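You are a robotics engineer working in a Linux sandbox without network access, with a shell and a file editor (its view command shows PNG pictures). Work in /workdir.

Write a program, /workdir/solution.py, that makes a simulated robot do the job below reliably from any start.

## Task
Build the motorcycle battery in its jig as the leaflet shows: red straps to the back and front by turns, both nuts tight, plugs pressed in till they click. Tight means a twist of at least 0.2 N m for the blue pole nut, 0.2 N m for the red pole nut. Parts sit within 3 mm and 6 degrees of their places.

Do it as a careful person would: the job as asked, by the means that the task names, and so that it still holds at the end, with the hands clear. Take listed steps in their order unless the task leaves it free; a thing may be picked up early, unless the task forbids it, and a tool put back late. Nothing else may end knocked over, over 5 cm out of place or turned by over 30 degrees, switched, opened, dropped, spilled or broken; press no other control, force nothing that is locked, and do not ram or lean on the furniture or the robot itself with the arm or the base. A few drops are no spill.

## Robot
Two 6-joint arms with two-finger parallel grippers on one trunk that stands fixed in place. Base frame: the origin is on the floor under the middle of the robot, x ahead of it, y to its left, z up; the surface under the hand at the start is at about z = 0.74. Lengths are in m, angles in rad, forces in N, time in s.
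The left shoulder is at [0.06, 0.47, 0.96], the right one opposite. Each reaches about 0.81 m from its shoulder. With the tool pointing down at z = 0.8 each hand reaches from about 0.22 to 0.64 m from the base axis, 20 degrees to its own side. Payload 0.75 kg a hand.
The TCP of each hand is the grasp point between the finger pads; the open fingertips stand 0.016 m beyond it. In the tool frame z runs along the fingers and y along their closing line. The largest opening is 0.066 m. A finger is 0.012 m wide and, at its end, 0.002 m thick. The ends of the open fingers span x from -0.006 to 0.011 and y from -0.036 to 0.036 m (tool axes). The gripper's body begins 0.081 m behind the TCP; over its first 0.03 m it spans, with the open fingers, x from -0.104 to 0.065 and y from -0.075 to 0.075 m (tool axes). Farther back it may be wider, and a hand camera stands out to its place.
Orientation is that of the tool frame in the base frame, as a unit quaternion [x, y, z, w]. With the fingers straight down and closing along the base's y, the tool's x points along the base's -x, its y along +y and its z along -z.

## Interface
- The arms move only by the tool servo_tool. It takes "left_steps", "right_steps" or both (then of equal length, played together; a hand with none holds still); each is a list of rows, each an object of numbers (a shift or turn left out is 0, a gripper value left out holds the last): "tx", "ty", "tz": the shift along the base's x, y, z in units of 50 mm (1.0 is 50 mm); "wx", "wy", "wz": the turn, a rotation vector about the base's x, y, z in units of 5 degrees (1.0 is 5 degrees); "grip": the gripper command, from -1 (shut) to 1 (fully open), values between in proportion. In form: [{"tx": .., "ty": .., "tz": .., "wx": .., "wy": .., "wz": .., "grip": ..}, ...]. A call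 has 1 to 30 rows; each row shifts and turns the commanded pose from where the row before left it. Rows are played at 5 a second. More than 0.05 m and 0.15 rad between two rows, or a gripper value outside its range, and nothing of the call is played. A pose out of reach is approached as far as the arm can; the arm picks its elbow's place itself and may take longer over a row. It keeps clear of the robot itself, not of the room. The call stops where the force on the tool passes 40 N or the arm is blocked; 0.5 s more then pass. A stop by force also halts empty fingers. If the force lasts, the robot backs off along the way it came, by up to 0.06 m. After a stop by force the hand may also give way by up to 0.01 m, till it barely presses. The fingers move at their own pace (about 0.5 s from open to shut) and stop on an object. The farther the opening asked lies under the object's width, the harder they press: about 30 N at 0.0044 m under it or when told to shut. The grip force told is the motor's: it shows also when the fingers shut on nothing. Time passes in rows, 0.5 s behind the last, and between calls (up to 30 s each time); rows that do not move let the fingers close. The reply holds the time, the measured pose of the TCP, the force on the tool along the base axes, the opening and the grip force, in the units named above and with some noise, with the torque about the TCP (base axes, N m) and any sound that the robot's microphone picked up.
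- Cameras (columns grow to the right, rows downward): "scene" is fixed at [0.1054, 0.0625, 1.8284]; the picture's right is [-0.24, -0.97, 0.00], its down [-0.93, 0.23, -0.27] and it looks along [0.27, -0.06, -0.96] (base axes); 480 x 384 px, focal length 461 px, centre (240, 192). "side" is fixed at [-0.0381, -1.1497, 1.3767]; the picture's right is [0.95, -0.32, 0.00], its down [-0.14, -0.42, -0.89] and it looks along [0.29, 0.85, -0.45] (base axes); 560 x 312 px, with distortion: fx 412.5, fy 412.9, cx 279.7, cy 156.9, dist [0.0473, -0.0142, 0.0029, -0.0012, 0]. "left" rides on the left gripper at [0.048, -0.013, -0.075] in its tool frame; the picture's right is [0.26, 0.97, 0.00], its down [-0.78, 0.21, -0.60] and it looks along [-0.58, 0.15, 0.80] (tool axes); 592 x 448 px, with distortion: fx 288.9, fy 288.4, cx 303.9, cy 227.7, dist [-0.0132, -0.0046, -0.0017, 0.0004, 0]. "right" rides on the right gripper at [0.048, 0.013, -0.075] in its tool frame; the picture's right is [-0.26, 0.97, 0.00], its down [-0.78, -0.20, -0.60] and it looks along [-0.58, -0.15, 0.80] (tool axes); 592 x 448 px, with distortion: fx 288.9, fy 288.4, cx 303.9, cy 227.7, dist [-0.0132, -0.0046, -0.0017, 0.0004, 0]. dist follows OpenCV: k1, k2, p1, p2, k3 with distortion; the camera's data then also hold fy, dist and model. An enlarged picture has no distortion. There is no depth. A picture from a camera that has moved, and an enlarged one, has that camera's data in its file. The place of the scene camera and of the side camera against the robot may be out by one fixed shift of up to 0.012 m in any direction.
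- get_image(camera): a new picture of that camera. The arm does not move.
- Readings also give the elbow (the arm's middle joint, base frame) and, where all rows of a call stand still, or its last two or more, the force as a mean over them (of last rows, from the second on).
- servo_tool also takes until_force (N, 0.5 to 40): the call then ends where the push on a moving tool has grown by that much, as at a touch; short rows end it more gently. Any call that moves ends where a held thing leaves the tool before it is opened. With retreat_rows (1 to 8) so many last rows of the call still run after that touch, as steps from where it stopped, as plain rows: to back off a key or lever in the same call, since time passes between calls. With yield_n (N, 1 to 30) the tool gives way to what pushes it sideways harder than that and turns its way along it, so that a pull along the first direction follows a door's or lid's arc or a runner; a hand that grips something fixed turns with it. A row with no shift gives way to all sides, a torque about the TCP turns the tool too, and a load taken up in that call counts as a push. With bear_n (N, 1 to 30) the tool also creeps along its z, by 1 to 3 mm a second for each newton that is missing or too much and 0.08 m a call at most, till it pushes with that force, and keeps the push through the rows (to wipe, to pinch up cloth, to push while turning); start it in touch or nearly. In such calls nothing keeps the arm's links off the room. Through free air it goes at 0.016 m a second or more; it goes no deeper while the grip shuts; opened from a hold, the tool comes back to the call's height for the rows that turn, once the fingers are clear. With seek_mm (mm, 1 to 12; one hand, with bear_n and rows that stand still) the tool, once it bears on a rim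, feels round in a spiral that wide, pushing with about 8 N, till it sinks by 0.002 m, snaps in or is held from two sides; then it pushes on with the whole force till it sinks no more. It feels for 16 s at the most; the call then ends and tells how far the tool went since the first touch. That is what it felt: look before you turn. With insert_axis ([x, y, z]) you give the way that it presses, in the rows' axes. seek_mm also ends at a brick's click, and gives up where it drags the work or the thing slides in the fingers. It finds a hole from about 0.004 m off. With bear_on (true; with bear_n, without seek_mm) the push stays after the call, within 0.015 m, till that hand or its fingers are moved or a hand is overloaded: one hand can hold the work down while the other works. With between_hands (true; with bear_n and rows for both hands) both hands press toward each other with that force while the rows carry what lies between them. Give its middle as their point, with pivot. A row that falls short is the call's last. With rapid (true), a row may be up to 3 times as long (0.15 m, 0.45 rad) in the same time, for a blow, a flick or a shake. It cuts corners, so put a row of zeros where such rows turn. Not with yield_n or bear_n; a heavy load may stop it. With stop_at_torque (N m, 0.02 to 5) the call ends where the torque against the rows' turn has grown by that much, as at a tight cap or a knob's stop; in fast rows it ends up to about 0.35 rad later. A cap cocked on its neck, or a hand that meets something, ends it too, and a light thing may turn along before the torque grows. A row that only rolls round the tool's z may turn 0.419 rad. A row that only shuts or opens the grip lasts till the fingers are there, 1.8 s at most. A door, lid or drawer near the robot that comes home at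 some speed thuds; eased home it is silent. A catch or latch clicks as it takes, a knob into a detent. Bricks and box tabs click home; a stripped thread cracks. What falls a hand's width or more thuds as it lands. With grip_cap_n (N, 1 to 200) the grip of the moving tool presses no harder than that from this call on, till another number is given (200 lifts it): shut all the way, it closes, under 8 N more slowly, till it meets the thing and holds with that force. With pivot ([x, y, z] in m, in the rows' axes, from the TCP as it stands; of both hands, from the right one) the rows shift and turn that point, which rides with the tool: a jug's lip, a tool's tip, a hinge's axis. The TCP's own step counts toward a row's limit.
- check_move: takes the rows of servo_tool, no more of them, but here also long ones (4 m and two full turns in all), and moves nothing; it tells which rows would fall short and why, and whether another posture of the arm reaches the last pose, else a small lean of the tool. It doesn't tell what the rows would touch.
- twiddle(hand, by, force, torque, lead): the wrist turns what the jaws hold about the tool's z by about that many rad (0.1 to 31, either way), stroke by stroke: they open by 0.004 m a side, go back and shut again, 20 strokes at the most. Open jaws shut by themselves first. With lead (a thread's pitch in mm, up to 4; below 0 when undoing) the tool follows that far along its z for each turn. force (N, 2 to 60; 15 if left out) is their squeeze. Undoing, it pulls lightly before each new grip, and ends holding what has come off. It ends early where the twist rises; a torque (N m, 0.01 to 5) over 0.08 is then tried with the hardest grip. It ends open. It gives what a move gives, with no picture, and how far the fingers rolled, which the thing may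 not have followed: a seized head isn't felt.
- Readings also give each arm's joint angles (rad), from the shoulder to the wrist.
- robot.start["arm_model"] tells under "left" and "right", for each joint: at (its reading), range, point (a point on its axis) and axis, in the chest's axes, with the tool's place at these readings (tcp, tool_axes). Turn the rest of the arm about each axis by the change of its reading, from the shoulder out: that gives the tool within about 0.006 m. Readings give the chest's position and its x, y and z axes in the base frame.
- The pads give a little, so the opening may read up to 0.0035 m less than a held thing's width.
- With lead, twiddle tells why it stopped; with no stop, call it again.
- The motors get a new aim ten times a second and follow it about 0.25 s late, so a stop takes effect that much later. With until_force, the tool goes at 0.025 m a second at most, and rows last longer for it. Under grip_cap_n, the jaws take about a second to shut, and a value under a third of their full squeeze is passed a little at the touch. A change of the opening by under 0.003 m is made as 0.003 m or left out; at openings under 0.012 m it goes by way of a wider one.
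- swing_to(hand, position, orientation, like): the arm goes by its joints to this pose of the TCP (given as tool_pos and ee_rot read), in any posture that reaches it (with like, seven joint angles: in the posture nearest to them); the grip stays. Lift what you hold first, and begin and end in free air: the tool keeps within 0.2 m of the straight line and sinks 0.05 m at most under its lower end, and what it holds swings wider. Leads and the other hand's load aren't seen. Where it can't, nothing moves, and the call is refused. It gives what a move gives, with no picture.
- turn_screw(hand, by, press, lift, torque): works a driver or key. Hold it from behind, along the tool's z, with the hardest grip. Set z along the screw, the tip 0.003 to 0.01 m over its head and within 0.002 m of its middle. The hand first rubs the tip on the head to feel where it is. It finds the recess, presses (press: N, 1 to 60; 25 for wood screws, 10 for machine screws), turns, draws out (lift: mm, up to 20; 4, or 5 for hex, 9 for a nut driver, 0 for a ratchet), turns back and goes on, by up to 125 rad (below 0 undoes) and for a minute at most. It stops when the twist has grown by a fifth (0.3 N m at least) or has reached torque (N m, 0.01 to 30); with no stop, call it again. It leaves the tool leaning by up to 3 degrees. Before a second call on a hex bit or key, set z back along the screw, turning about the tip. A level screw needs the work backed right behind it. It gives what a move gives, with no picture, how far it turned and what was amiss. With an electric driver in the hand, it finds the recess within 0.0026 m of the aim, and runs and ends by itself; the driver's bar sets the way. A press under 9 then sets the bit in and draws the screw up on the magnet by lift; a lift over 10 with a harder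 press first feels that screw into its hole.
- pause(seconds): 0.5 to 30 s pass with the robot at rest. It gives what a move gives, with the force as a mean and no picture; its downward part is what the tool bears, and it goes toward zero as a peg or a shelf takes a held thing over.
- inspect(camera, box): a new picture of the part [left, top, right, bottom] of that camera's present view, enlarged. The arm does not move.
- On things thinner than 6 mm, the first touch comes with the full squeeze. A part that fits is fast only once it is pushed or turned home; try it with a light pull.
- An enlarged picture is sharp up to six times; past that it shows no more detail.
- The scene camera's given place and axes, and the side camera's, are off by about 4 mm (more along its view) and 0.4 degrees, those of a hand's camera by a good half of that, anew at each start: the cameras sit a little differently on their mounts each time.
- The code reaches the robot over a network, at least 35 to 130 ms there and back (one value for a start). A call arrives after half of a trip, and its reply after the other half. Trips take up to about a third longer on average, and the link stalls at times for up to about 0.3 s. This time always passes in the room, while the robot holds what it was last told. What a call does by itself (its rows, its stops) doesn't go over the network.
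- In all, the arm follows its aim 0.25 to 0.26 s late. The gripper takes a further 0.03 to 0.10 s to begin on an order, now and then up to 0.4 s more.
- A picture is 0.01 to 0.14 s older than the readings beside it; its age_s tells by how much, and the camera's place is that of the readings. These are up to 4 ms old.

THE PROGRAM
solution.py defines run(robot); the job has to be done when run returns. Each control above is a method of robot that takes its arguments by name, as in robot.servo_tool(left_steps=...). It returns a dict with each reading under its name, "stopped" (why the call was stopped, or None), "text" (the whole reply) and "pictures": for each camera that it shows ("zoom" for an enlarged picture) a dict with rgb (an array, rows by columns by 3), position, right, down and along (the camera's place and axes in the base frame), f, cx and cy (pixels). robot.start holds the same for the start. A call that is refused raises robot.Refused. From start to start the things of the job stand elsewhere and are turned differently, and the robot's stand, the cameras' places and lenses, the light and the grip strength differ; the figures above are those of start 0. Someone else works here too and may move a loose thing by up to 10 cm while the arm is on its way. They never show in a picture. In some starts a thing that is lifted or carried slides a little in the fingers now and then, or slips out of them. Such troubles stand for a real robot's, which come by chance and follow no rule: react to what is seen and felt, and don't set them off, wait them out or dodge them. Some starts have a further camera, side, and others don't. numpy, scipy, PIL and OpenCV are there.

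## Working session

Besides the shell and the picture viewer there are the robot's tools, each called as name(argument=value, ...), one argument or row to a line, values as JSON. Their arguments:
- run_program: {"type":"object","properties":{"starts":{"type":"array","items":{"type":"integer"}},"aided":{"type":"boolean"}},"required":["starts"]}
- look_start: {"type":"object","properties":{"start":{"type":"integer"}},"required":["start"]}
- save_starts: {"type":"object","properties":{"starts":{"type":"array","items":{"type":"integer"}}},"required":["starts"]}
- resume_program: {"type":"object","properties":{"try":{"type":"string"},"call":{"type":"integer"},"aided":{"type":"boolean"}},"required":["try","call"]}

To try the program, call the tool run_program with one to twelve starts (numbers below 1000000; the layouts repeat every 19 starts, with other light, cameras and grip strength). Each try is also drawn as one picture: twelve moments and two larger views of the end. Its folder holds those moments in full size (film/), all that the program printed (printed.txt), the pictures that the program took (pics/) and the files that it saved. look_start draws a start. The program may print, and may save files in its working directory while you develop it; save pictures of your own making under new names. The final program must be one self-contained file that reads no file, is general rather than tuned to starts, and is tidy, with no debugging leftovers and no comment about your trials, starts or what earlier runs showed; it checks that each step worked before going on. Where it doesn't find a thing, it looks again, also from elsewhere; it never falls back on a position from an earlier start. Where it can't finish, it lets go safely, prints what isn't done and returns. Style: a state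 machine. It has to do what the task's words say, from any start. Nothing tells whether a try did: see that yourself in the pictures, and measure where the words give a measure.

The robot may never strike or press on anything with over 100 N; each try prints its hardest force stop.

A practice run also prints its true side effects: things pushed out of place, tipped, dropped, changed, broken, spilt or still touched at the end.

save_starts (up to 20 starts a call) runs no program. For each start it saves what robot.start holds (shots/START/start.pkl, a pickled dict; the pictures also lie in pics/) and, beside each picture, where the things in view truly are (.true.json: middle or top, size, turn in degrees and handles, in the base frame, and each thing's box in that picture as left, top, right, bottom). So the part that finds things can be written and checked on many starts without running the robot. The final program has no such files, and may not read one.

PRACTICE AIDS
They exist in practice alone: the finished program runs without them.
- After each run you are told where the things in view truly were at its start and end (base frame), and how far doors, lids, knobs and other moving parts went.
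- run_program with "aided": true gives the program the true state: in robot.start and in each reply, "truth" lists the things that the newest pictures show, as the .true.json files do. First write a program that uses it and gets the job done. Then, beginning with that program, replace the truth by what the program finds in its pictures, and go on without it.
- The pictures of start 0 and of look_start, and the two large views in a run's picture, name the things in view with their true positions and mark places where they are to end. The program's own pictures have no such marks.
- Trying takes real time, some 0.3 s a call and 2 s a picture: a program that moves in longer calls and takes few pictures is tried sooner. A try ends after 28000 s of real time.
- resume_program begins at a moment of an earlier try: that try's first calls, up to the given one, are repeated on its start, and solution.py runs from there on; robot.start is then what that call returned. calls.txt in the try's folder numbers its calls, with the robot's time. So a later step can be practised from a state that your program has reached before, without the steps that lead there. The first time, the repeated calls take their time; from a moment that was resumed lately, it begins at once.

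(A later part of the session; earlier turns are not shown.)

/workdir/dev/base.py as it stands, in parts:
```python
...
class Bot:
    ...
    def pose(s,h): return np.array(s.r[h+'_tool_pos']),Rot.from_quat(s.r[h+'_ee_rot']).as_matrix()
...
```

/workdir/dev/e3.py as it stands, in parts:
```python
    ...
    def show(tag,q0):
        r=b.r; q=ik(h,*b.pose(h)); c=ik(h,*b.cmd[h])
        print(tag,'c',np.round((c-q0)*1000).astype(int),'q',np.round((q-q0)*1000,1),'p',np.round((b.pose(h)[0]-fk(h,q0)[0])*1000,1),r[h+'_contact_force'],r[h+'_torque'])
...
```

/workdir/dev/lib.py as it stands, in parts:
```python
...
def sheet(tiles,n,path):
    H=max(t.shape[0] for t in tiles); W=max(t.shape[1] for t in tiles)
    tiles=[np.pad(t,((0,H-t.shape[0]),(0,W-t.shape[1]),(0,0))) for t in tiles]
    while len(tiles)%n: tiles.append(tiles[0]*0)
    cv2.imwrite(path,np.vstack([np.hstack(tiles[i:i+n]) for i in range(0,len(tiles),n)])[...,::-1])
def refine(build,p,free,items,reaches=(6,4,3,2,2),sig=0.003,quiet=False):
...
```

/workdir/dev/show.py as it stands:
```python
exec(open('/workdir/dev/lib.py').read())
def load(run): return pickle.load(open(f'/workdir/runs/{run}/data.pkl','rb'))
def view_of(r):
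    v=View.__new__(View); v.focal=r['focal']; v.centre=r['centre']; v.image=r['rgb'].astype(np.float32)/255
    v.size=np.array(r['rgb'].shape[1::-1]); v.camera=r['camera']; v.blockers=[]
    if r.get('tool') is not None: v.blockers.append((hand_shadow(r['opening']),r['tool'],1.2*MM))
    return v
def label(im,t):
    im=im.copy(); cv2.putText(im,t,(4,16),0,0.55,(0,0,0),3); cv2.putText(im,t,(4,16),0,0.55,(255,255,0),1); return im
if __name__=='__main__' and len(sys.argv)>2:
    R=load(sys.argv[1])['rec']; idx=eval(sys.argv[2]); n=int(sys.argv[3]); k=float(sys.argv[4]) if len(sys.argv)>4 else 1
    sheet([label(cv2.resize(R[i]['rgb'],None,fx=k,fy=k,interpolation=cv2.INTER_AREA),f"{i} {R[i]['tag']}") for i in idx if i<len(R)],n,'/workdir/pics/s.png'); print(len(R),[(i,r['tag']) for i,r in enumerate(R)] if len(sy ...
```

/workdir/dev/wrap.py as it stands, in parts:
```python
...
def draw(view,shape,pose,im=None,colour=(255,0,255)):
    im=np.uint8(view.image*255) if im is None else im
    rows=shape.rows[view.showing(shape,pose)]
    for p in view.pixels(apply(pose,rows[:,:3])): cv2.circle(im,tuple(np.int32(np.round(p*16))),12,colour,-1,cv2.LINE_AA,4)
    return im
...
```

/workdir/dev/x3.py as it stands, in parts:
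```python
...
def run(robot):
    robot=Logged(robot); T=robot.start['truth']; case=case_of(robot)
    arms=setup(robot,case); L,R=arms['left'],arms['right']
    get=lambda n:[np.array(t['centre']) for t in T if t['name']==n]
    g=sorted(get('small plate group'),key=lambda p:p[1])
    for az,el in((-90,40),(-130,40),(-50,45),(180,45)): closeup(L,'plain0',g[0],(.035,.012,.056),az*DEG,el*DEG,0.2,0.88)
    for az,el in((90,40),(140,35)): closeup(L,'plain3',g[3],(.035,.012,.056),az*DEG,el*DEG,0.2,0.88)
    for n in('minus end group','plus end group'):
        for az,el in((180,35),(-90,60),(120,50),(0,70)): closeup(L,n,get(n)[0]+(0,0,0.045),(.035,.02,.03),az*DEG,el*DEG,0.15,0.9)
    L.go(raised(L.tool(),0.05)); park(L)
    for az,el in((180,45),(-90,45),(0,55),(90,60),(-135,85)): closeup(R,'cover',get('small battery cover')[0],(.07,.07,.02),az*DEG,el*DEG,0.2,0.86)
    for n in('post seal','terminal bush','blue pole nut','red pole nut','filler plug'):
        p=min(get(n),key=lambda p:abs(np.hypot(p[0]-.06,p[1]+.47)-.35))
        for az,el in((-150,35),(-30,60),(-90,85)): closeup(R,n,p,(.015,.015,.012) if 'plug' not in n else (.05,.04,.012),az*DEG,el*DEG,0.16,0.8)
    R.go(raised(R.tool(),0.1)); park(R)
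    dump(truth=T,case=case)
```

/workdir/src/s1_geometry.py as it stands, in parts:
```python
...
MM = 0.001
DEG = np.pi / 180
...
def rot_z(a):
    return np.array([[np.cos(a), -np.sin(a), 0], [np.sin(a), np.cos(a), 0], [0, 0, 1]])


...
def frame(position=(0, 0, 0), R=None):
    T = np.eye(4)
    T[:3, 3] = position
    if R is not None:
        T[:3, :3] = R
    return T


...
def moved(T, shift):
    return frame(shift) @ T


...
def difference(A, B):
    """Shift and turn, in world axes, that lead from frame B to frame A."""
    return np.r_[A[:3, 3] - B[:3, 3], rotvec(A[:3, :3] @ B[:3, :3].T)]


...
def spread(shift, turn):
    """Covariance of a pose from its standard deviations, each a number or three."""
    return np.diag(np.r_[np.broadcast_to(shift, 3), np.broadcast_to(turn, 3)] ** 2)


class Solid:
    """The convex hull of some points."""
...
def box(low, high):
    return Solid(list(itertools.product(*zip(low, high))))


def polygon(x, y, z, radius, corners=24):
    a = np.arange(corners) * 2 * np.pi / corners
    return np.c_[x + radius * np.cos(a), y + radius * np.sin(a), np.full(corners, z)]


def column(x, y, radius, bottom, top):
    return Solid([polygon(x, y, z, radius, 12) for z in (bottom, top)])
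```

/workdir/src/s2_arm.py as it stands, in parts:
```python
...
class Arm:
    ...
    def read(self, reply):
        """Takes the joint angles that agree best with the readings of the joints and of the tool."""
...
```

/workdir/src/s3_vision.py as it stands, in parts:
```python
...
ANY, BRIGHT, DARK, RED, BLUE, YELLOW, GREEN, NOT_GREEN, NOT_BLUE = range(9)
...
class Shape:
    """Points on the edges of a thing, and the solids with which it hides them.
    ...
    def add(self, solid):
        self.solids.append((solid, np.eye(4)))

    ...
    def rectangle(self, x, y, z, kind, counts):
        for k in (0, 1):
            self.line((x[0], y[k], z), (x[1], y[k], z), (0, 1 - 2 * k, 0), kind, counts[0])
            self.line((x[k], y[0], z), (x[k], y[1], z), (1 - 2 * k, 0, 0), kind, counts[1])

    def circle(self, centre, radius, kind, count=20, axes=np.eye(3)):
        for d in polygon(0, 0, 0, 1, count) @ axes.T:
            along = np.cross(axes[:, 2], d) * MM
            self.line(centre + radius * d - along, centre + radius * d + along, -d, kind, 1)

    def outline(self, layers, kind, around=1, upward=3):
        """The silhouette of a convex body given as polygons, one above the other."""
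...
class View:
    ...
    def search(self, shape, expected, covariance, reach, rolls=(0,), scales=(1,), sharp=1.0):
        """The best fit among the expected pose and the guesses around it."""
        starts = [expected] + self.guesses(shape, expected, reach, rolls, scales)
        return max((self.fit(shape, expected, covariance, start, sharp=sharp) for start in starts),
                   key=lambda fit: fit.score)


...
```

View /workdir/pics/s0.png

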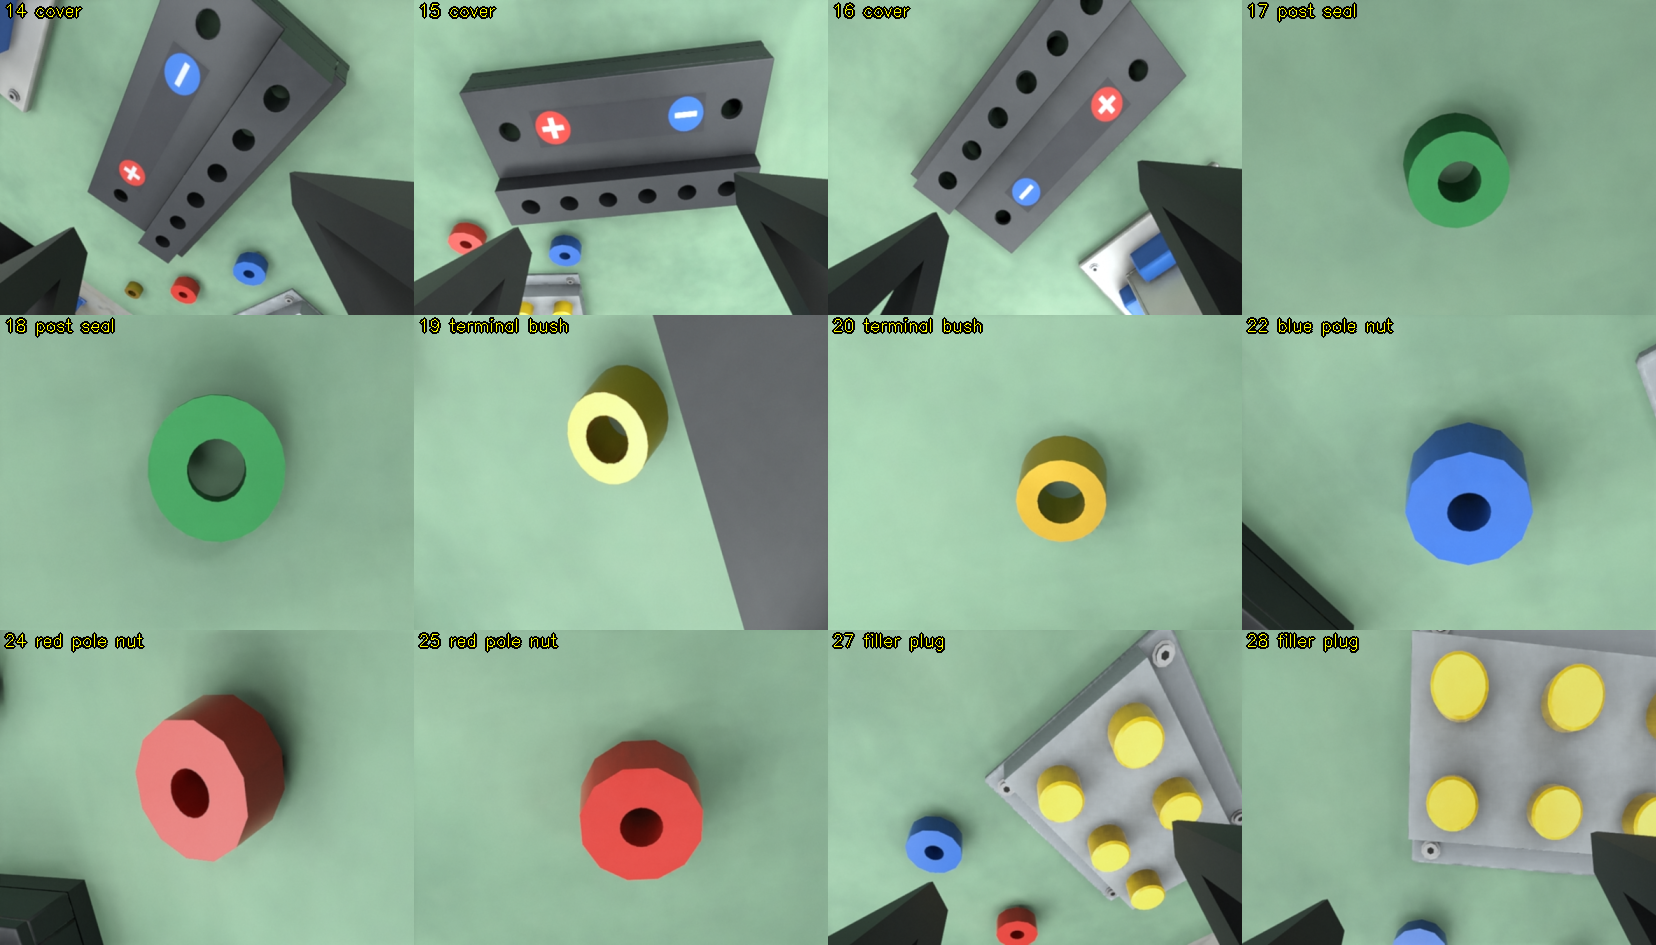

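View /workdir/pics/s.png

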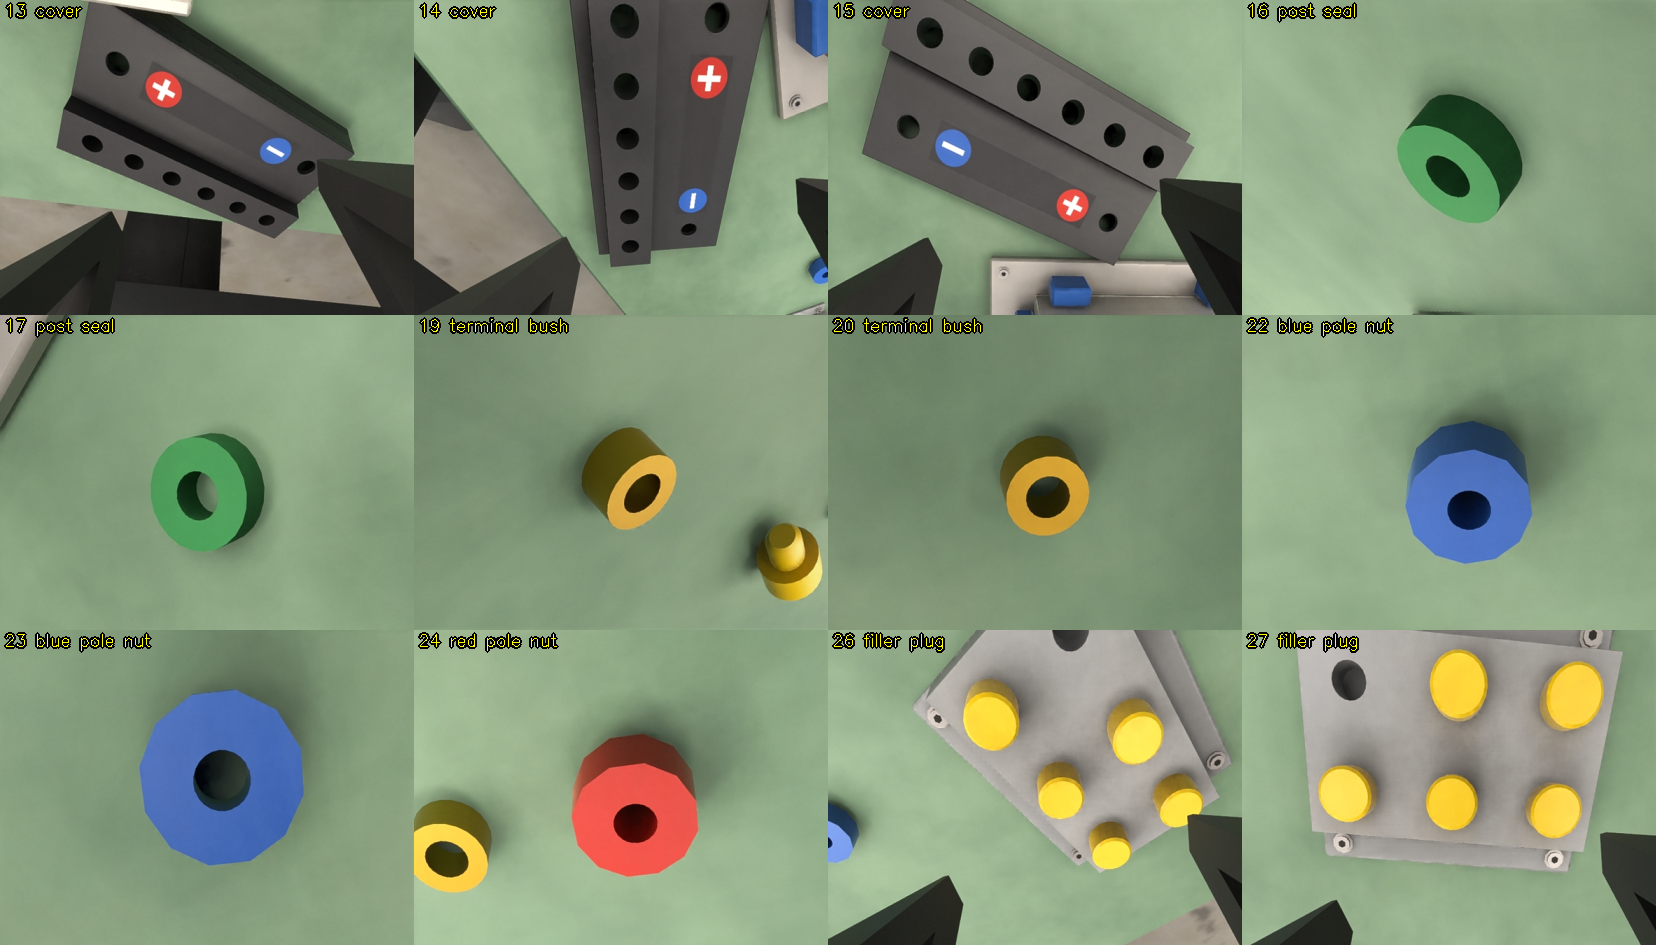

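```bash
cd /workdir; cat > dev/m1.py <<'EOF'
exec(open('/workdir/dev/show.py').read().split("if __name__")[0])
def rect(x0,x1,y0,y1,z): return np.array([(x0,y0,z),(x1,y0,z),(x1,y1,z),(x0,y1,z)])
def group(p,post=0):
    s=Shape()
    s.outline([rect(-p['sx'],p['sx'],-p['sy'],p['sy'],z) for z in(0.03,p['sz'])],BLUE,(14,3,14,3),16)
    s.outline([rect(-p['px'],p['px'],-p['py'],p['py'],z) for z in(0.03,p['pz'])],NOT_BLUE,(14,0,14,0),16)
    s.add(box((-p['sx'],-p['sy'],0),(p['sx'],p['sy'],p['sz']))); s.add(box((-p['px'],-p['py'],0),(p['px'],p['py'],p['pz'])))
    for side,kind in((1,RED),(-1,ANY)):
        x=side*p['tx']; L=[rect(x-p['tw']+c,x+p['tw']-c,-p['ty']+c,p['ty']-c,z) for z,c in((p['t0'],0),(p['t1']-.001,0),(p['t1'],.001))]
        if side==1: s.outline(L,kind,5,(4,0))
        s.add(Solid(L))
    if post:
        x=post*p['tx']
        L=[polygon(x,0,z,r,16) for z,r in((p['b0'],p['br']),(p['b1'],p['br']),(p['b2'],p['br2']))]
        s.outline(L,YELLOW,1,(8,1)); s.add(Solid(L)); s.add(column(x,0,p['br'],p['t1'],p['b0'])); s.add(column(x,0,p['cr'],p['t1'],p['c1']))
        s.circle(np.array([x,0,p['c1']]),p['cr'],BRIGHT,20)
    return s
P=dict(sx=33,sy=6,sz=98,px=31,py=9,pz=95,tx=19,tw=5.5,ty=8,t0=100,t1=108,b0=127,b1=139,b2=141,br=4,br2=2.7,cr=7,c1=113); P={k:v*MM for k,v in P.items()}
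if __name__=='__main__':
  items=[]
  for run in('014_start0','014_start3'):
    D=load(run); T=D['truth']; g=sorted([t['centre'] for t in T if t['name']=='small plate group'],key=lambda p:p[1])
    cen={'plain0':(g[0],0,0),'plain3':(g[3],0,0)}
    for t in T:
        if t['name']=='minus end group': cen[t['name']]=(t['centre'],-1,0)
        if t['name']=='plus end group': cen[t['name']]=(t['centre'],1,np.pi)
    for tag,(c,post,yaw) in cen.items():
        V=[view_of(r) for r in D['rec'] if r['tag']==tag]; E=frame((c[0],c[1],.746),rot_z(yaw)); sh=group(P,post)
        for v in V:
            for k in(-1,1):
                if not(tag=='plain0' and k<0 or tag=='plain3' and k>0): v.blockers.append((group(P,0),moved(E,(0,.036*k,0)),0.001))
        F=[v.search(sh,E,spread((.004,.004,.0007),.005),40,sharp=2) for v in V]
        print(run,tag,[(round(float(f.score),2),np.round(difference(f.pose,E)[:3]*1000,1)) for f in F])
        E=frame(np.median([f.pose[:3,3] for f in F],0)*(1,1,0)+(0,0,.746),E[:3,:3])
        items+=[[v,f.pose,E,spread(.001,.004),post] for v,f in zip(V,F)]
  p=refine(lambda p:group(p,0),P,['sx','sy','sz','px','py','pz','tx','tw','ty','t0','t1'],[i for i in items if i[4]==0],(8,6,4,3,2,2,2))
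  for post in(-1,1): p2=refine(lambda p:group(p,post),p,['b0','b1','b2','br','br2','cr','c1','tx','t1'],[i for i in items if i[4]==post],(10,8,6,4,3,2,2))
  sheet([draw(i[0],group(p2,i[4]),i[1]) for i in[items[k] for k in(0,1,4,6,7,12)]],3,'/workdir/pics/s.png')
EOF
python3 dev/m1.py
```

```text
014_start0 plain0 [(0.56, array([-2.8, -0.7,  0. ])), (0.45, array([-2.3, -0.6, -0.2])), (0.43, array([-2.9, -1.1, -0.1])), (0.42, array([-7.5, -1.5, -0.2]))]
014_start0 plain3 [(0.61, array([-2.1, -2.7,  0. ])), (0.39, array([-7.4,  4.2, -0.4]))]
014_start0 minus end group [(0.44, array([-0.5, -2.2, -0.2])), (0.53, array([-2.4, -1.4, -0.1])), (0.54, array([-1.6, -2.9,  0.1])), (0.59, array([-1.4, -1.8,  0.2]))]
014_start0 plus end group [(0.48, array([-4.9, -2.1, -0.3])), (0.52, array([-2. , -1.4,  0. ])), (0.53, array([-1.7, -3.3,  0.1])), (0.62, array([-0.9, -2. , -0.1]))]
014_start3 plain0 [(0.56, array([-2.8, -1.7, -0. ])), (0.44, array([-2.5, -1.7, -0.4])), (0.42, array([-8.6, -2. , -0.2]))]
014_start3 plain3 [(0.57, array([-2.5, -3.2,  0. ])), (0.31, array([-8.1,  4. , -0.1]))]
014_start3 minus end group [(0.4, array([-1.7, -2.1, -0.2])), (0.52, array([-2.7, -2.4, -0.3])), (0.49, array([-2.6, -2. ,  0. ])), (0.61, array([-1.8, -2.8,  0. ]))]
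014_start3 plus end group [(0.42, array([-1.9, -2.5, -0.2])), (0.48, array([-2.5, -2.5, -0.4])), (0.47, array([-2.7, -2. ,  0.1])), (0.66, array([-1.6, -2.8,  0. ]))]
score 0.46 sx=32.53(0.10) sy=6.69(0.07) sz=96.48(0.68) px=30.62(0.11) py=9.17(0.14) pz=92.26(2.60) tx=18.99(0.10) tw=5.83(0.07) ty=7.60(0.11) t0=99.07(0.42) t1=107.80(0.35)
score 0.54 b0=128.65(0.32) b1=139.20(0.58) b2=141.65(0.39) br=3.99(0.04) br2=3.12(0.20) cr=7.46(0.04) c1=110.59(0.33) tx=18.82(0.05) t1=109.27(0.32)
score 0.53 b0=129.31(0.25) b1=140.13(0.44) b2=142.36(0.36) br=3.96(0.04) br2=3.05(0.23) cr=7.43(0.06) c1=111.42(0.24) tx=18.59(0.10) t1=112.40(0.37)
```

View /workdir/pics/s.png

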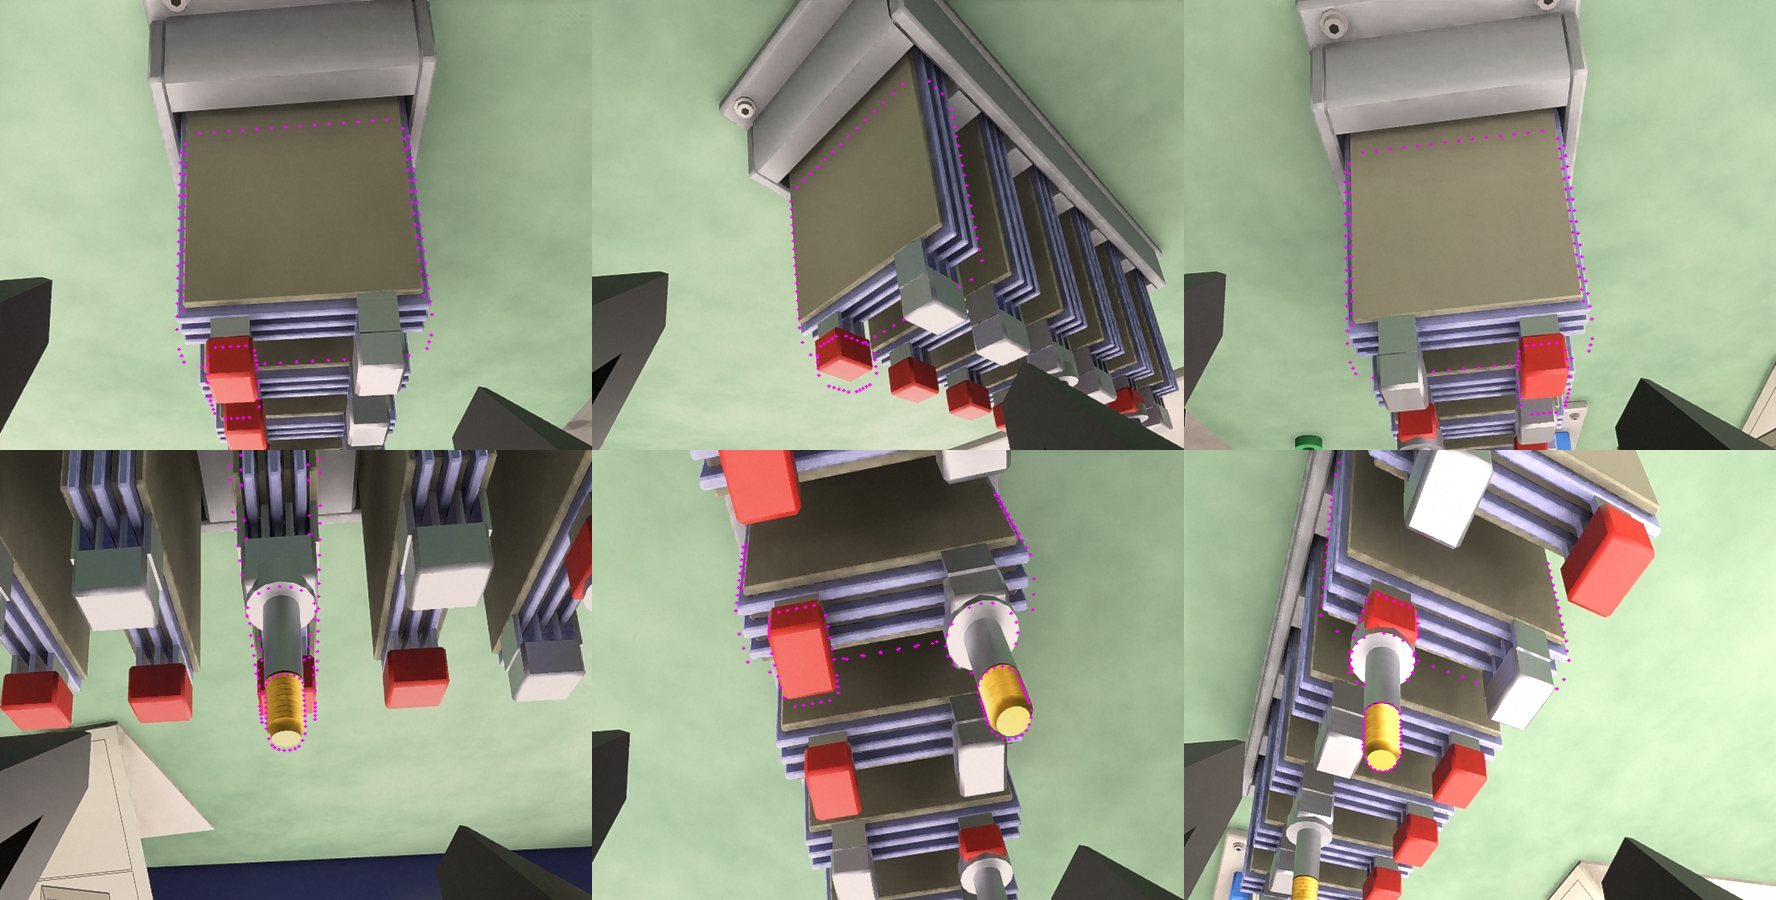

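```bash
cd /workdir; python3 - <<'EOF'
s=open('dev/m1.py').read()
s=s.replace("""    s.outline([rect(-p['px'],p['px'],-p['py'],p['py'],z) for z in(0.03,p['pz'])],NOT_BLUE,(14,0,14,0),16)
""","""    for k in(-1,1):
        t=Shape(); t.outline([rect(-p['px'],p['px'],*sorted((k*p['py'],k*p['pi'])),z) for z in(0.02,p['pz'])],NOT_BLUE,(14,0,14,0),16)
        s.rows=np.r_[s.rows,t.rows[t.rows[:,2]>0.021]]
""").replace("for z in(0.03,p['sz'])],BLUE,(14,3,14,3),16)","for z in(0.02,p['sz'])],BLUE,(14,0,14,0),16); s.rows=s.rows[s.rows[:,2]>0.021]")
s=s.replace("s.add(box((-p['px'],-p['py'],0),(p['px'],p['py'],p['pz'])))","s.add(box((-p['px'],-p['py'],0),(p['px'],p['py'],p['pz']))); s.add(box((-.024,-.009,.085),(-.014,.009,.1)));s.add(box((.014,-.005,.085),(.024,.005,.1)))")
s=s.replace("sy=6,sz=98,px=31,py=9,pz=95","sy=6,sz=91,px=31,py=9,pi=7,pz=88").replace("t0=100,t1=108,b0=127,b1=139,b2=141,br=4,br2=2.7,cr=7,c1=113","t0=98,t1=107,b0=128,b1=139,b2=141,br=4,br2=3,cr=7.5,c1=110").replace("'px','py','pz'","'px','py','pi','pz'").replace("(.004,.004,.0007)","(.004,.004,.002)")
s=s.replace("'c1','tx','t1']","'c1']")
open('dev/m1.py','w').write(s)
EOF
python3 dev/m1.py
```

```text
014_start0 plain0 [(0.8, array([-2.8, -0.8, -1.5])), (0.77, array([-2.2, -0.7, -2. ])), (0.71, array([-2.8, -1.5, -1.3])), (0.45, array([-3.6, -1.5, -0.7]))]
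014_start0 plain3 [(0.81, array([-2.1, -2.6, -0.9])), (0.64, array([-1.9, -2.5, -1.4]))]
014_start0 minus end group [(0.66, array([-1.6, -2.2, -0.2])), (0.69, array([-2.6, -1.8, -0.5])), (0.71, array([-2.1, -1. ,  1.3])), (0.67, array([-1.4, -1.7,  0.8]))]
014_start0 plus end group [(0.67, array([-1.5, -2.2, -0.3])), (0.73, array([-2. , -2. , -0.2])), (0.69, array([-2.1, -1.1,  1.3])), (0.73, array([-1.4, -2.1,  1.2]))]
014_start3 plain0 [(0.79, array([-2.9, -1.9, -2.1])), (0.75, array([-2.3, -1.7, -2.3])), (0.43, array([-2.1, -1.9, -0.1]))]
014_start3 plain3 [(0.8, array([-2.5, -2.8, -2.5])), (0.65, array([-2.7, -3. , -2.7]))]
014_start3 minus end group [(0.69, array([-2.3, -2.1, -0.9])), (0.64, array([-2.7, -3. , -0.7])), (0.72, array([-2.8, -1. ,  0.7])), (0.73, array([-1.8, -2.8, -0.1]))]
014_start3 plus end group [(0.64, array([-2.2, -2.5, -0.8])), (0.66, array([-2.3, -3.3, -0.7])), (0.73, array([-2.9, -1. ,  0.7])), (0.75, array([-1.7, -2.8, -0.1]))]
score 0.77 sx=32.72(0.10) sy=6.74(0.07) sz=89.16(0.37) px=30.88(0.10) py=8.86(0.11) pi=7.26(0.17) pz=86.42(0.39) tx=19.24(0.10) tw=5.70(0.07) ty=7.69(0.09) t0=96.00(0.36) t1=107.49(0.35)
score 0.60 b0=127.19(0.19) b1=138.06(0.59) b2=140.30(0.29) br=3.99(0.04) br2=3.14(0.19) cr=7.51(0.04) c1=109.10(0.17)
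score 0.59 b0=127.23(0.17) b1=138.29(0.44) b2=140.32(0.31) br=3.97(0.04) br2=3.14(0.22) cr=7.50(0.04) c1=109.22(0.14)
```

View /workdir/pics/s.png

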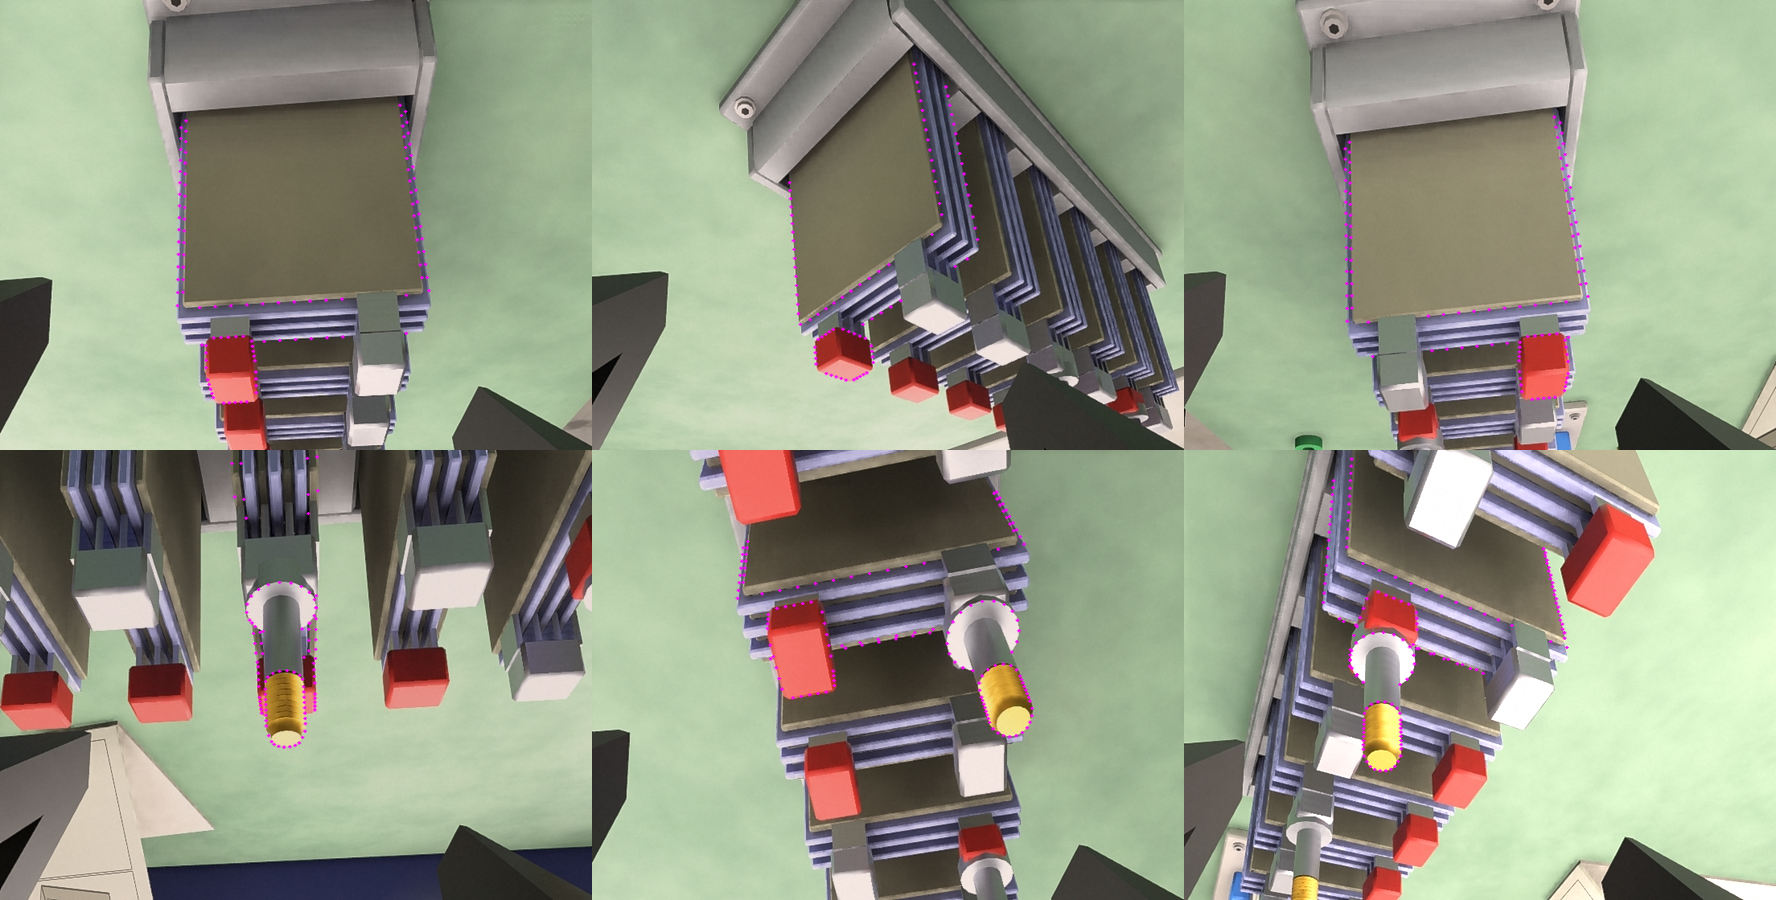

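```bash
cd /workdir; cat > dev/m2.py <<'EOF'
exec(open('/workdir/dev/m1.py').read().split("if __name__")[0].replace('split("if','split("if'),globals()) if 0 else exec(open('/workdir/dev/show.py').read().split("if __name__")[0])
def rect(x0,x1,y0,y1,z): return np.array([(x0,y0,z),(x1,y0,z),(x1,y1,z),(x0,y1,z)])
def ring(p,kind):
    s=Shape(); L=[polygon(0,0,z,p['r'],32) for z in(0,p['h'])]; s.outline(L,kind,1,4); s.add(Solid(L))
    s.circle(np.array([0,0,p['h']]),p['ri'],DARK,24); return s
def plug(p):
    s=Shape(); L=[polygon(0,0,z,r,32) for z,r in((p['s'],p['r']),(p['h']-p['c'],p['r']),(p['h'],p['r']-p['c']))]; s.outline(L,YELLOW,1,(4,0)); s.add(Solid(L)); return s
def cover(p):
    s=Shape(); a=rect(-p['x'],p['x'],-p['y'],p['y'],0); b=rect(-p['x'],p['x'],-p['y'],p['y'],p['h']); s.outline([a,b],DARK,(14,24,14,24),4); s.add(Solid([a,b]))
    L=[rect(p['r0'],p['r1'],-p['ry'],p['ry'],z) for z in(p['h'],p['rh'])]; s.add(Solid(L)); s.rectangle((p['r0'],p['r1']),(-p['ry'],p['ry']),p['rh'],ANY,(4,24))
    for k in range(6): s.circle(np.array([p['hx'],(2.5-k)*p['pitch'],p['rh']]),p['hr'],DARK,14)
    for k,kind in((1,BLUE),(-1,RED)):
        s.circle(np.array([p['px'],k*p['py'],p['h']]),p['pr'],DARK,14); s.circle(np.array([p['sx'],k*p['sy'],p['h']]),p['sr'],kind,20)
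    return s
mm=lambda **k:{a:b*MM for a,b in k.items()}
if __name__=='__main__':
  tiles=[]
  for tags,build,P,free,z0 in((['post seal'],lambda p:ring(p,GREEN),mm(r=10.5,h=8,ri=4.5),None,.74),(['terminal bush'],lambda p:ring(p,YELLOW),mm(r=8.5,h=9,ri=4.5),None,.74),
     (['blue pole nut'],lambda p:ring(p,BLUE),mm(r=12.3,h=14,ri=4.2),None,.74),(['red pole nut'],lambda p:ring(p,RED),mm(r=12.3,h=14,ri=4.2),None,.74),(['filler plug'],plug,mm(r=9,s=11,h=24,c=1),None,.747),
     (['cover'],cover,mm(x=40.5,y=74,h=24,r0=8,r1=34,ry=74,rh=36,hx=21,pitch=23,hr=5.2,px=-19,py=57.5,pr=5,sx=-19,sy=34.5,sr=9),None,.74)):
    items=[]
    for run in('014_start0','014_start3'):
        D=load(run); T=D['truth']; tag=tags[0]
        t=min([t for t in T if t['name'].endswith(tag)],key=lambda t:abs(np.hypot(t['centre'][0]-.06,t['centre'][1]+.47)-.35)); c=t['centre']
        yaw=[v for k,v in t.items() if 'turn' in k or 'yaw' in k][0]
        E=frame((c[0]-.002,c[1]-.002,z0),rot_z((yaw+90)*DEG)); sh=build(P); V=[view_of(r) for r in D['rec'] if r['tag']==tag]
        F=[v.search(sh,E,spread((.004,.004,.001),(.005,.005,.03)),40,sharp=2) for v in V]
        print(run,tag,[(round(float(f.score),2),np.round(difference(f.pose,E)[:3]*1000,1)) for f in F])
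        E=frame(np.median([f.pose[:3,3] for f in F],0)*(1,1,0)+(0,0,z0),F[0].pose[:3,:3] if tag=='cover' else E[:3,:3])
        items+=[[v,f.pose,E,spread(.001,.004)] for v,f in zip(V,F)]
    p=refine(build,P,list(P),items,(8,6,4,3,2,2,2))
    tiles+=[cv2.resize(draw(i[0],build(p),i[1]),None,fx=.7,fy=.7,interpolation=cv2.INTER_AREA) for i in (items[1:2] if tag!='cover' else items[:3])]
  sheet(tiles,4,'/workdir/pics/s.png')
EOF
python3 dev/m2.py
```

```text
014_start0 post seal [(0.98, array([-0.1,  1.5,  0.3])), (0.94, array([0.2, 1.1, 0.7]))]
014_start3 post seal [(0.99, array([-0.3,  0.3,  0. ])), (0.92, array([-0.8, -0.1,  0. ])), (0.95, array([-0.8, -0.1,  0.2]))]
score 0.92 r=10.54(0.04) h=8.01(0.12) ri=4.50(0.03)
014_start0 terminal bush [(0.92, array([ 1.9, -1.3,  0.2])), (0.95, array([-0.5, -0.6,  0.2])), (0.92, array([ 0.8, -0.8,  0.4]))]
014_start3 terminal bush [(0.95, array([1.2, 1.9, 0.4])), (0.95, array([-0.2,  0.9,  0.3])), (0.9, array([0.2, 0.8, 0.4]))]
score 0.88 r=8.55(0.03) h=8.98(0.11) ri=4.47(0.02)
014_start0 blue pole nut [(0.69, array([-1.7,  0.5,  0.3])), (0.67, array([-0.4,  0.2,  0.6]))]
014_start3 blue pole nut [(0.67, array([-1.2,  0.5,  0.2])), (0.72, array([-0.5,  0.1,  0.3]))]
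score 0.72 r=12.53(0.06) h=11.70(0.25) ri=4.38(0.03)
014_start0 red pole nut [(0.66, array([ 1.3, -0.1,  0.4])), (0.66, array([-1.9,  0.5,  0.4])), (0.71, array([-0.4, -0. ,  0.5]))]
014_start3 red pole nut [(0.66, array([-0.4,  1.3,  0.3])), (0.68, array([0.4, 1. , 0.4]))]
score 0.69 r=12.53(0.05) h=11.59(0.17) ri=4.37(0.03)
014_start0 filler plug [(0.91, array([-1.2,  1. , -0.2])), (0.84, array([ 0.2,  0.5, -0.2]))]
014_start3 filler plug [(0.83, array([-0.3,  0.1, -0.3])), (0.84, array([ 0.2, -0.1, -0.2]))]
score 0.91 r=8.77(0.09) s=11.34(1.25) h=24.18(2.20) c=0.82(2.20)
014_start0 cover [(0.95, array([-0.2,  0.1,  0.7])), (0.96, array([-0.2, -0.4,  0.5])), (0.96, array([0.4, 0.3, 0.7]))]
014_start3 cover [(0.96, array([ 0. , -0.9, -0.2])), (0.94, array([ 0.3, -0.6, -0.1])), (0.93, array([ 0.1, -0.2,  0.2]))]
score 0.92 x=40.57(0.12) y=73.97(0.20) h=24.51(0.35) r0=7.90(0.09) r1=33.86(0.13) ry=74.15(0.22) rh=36.22(0.31) hx=20.94(0.10) pitch=23.00(0.06) hr=5.21(0.03) px=-19.15(0.10) py=57.39(0.16) pr=5.14(0.06) sx=-19.04(0.09) sy=34.32(0.11) sr=9.06(0.05)
```

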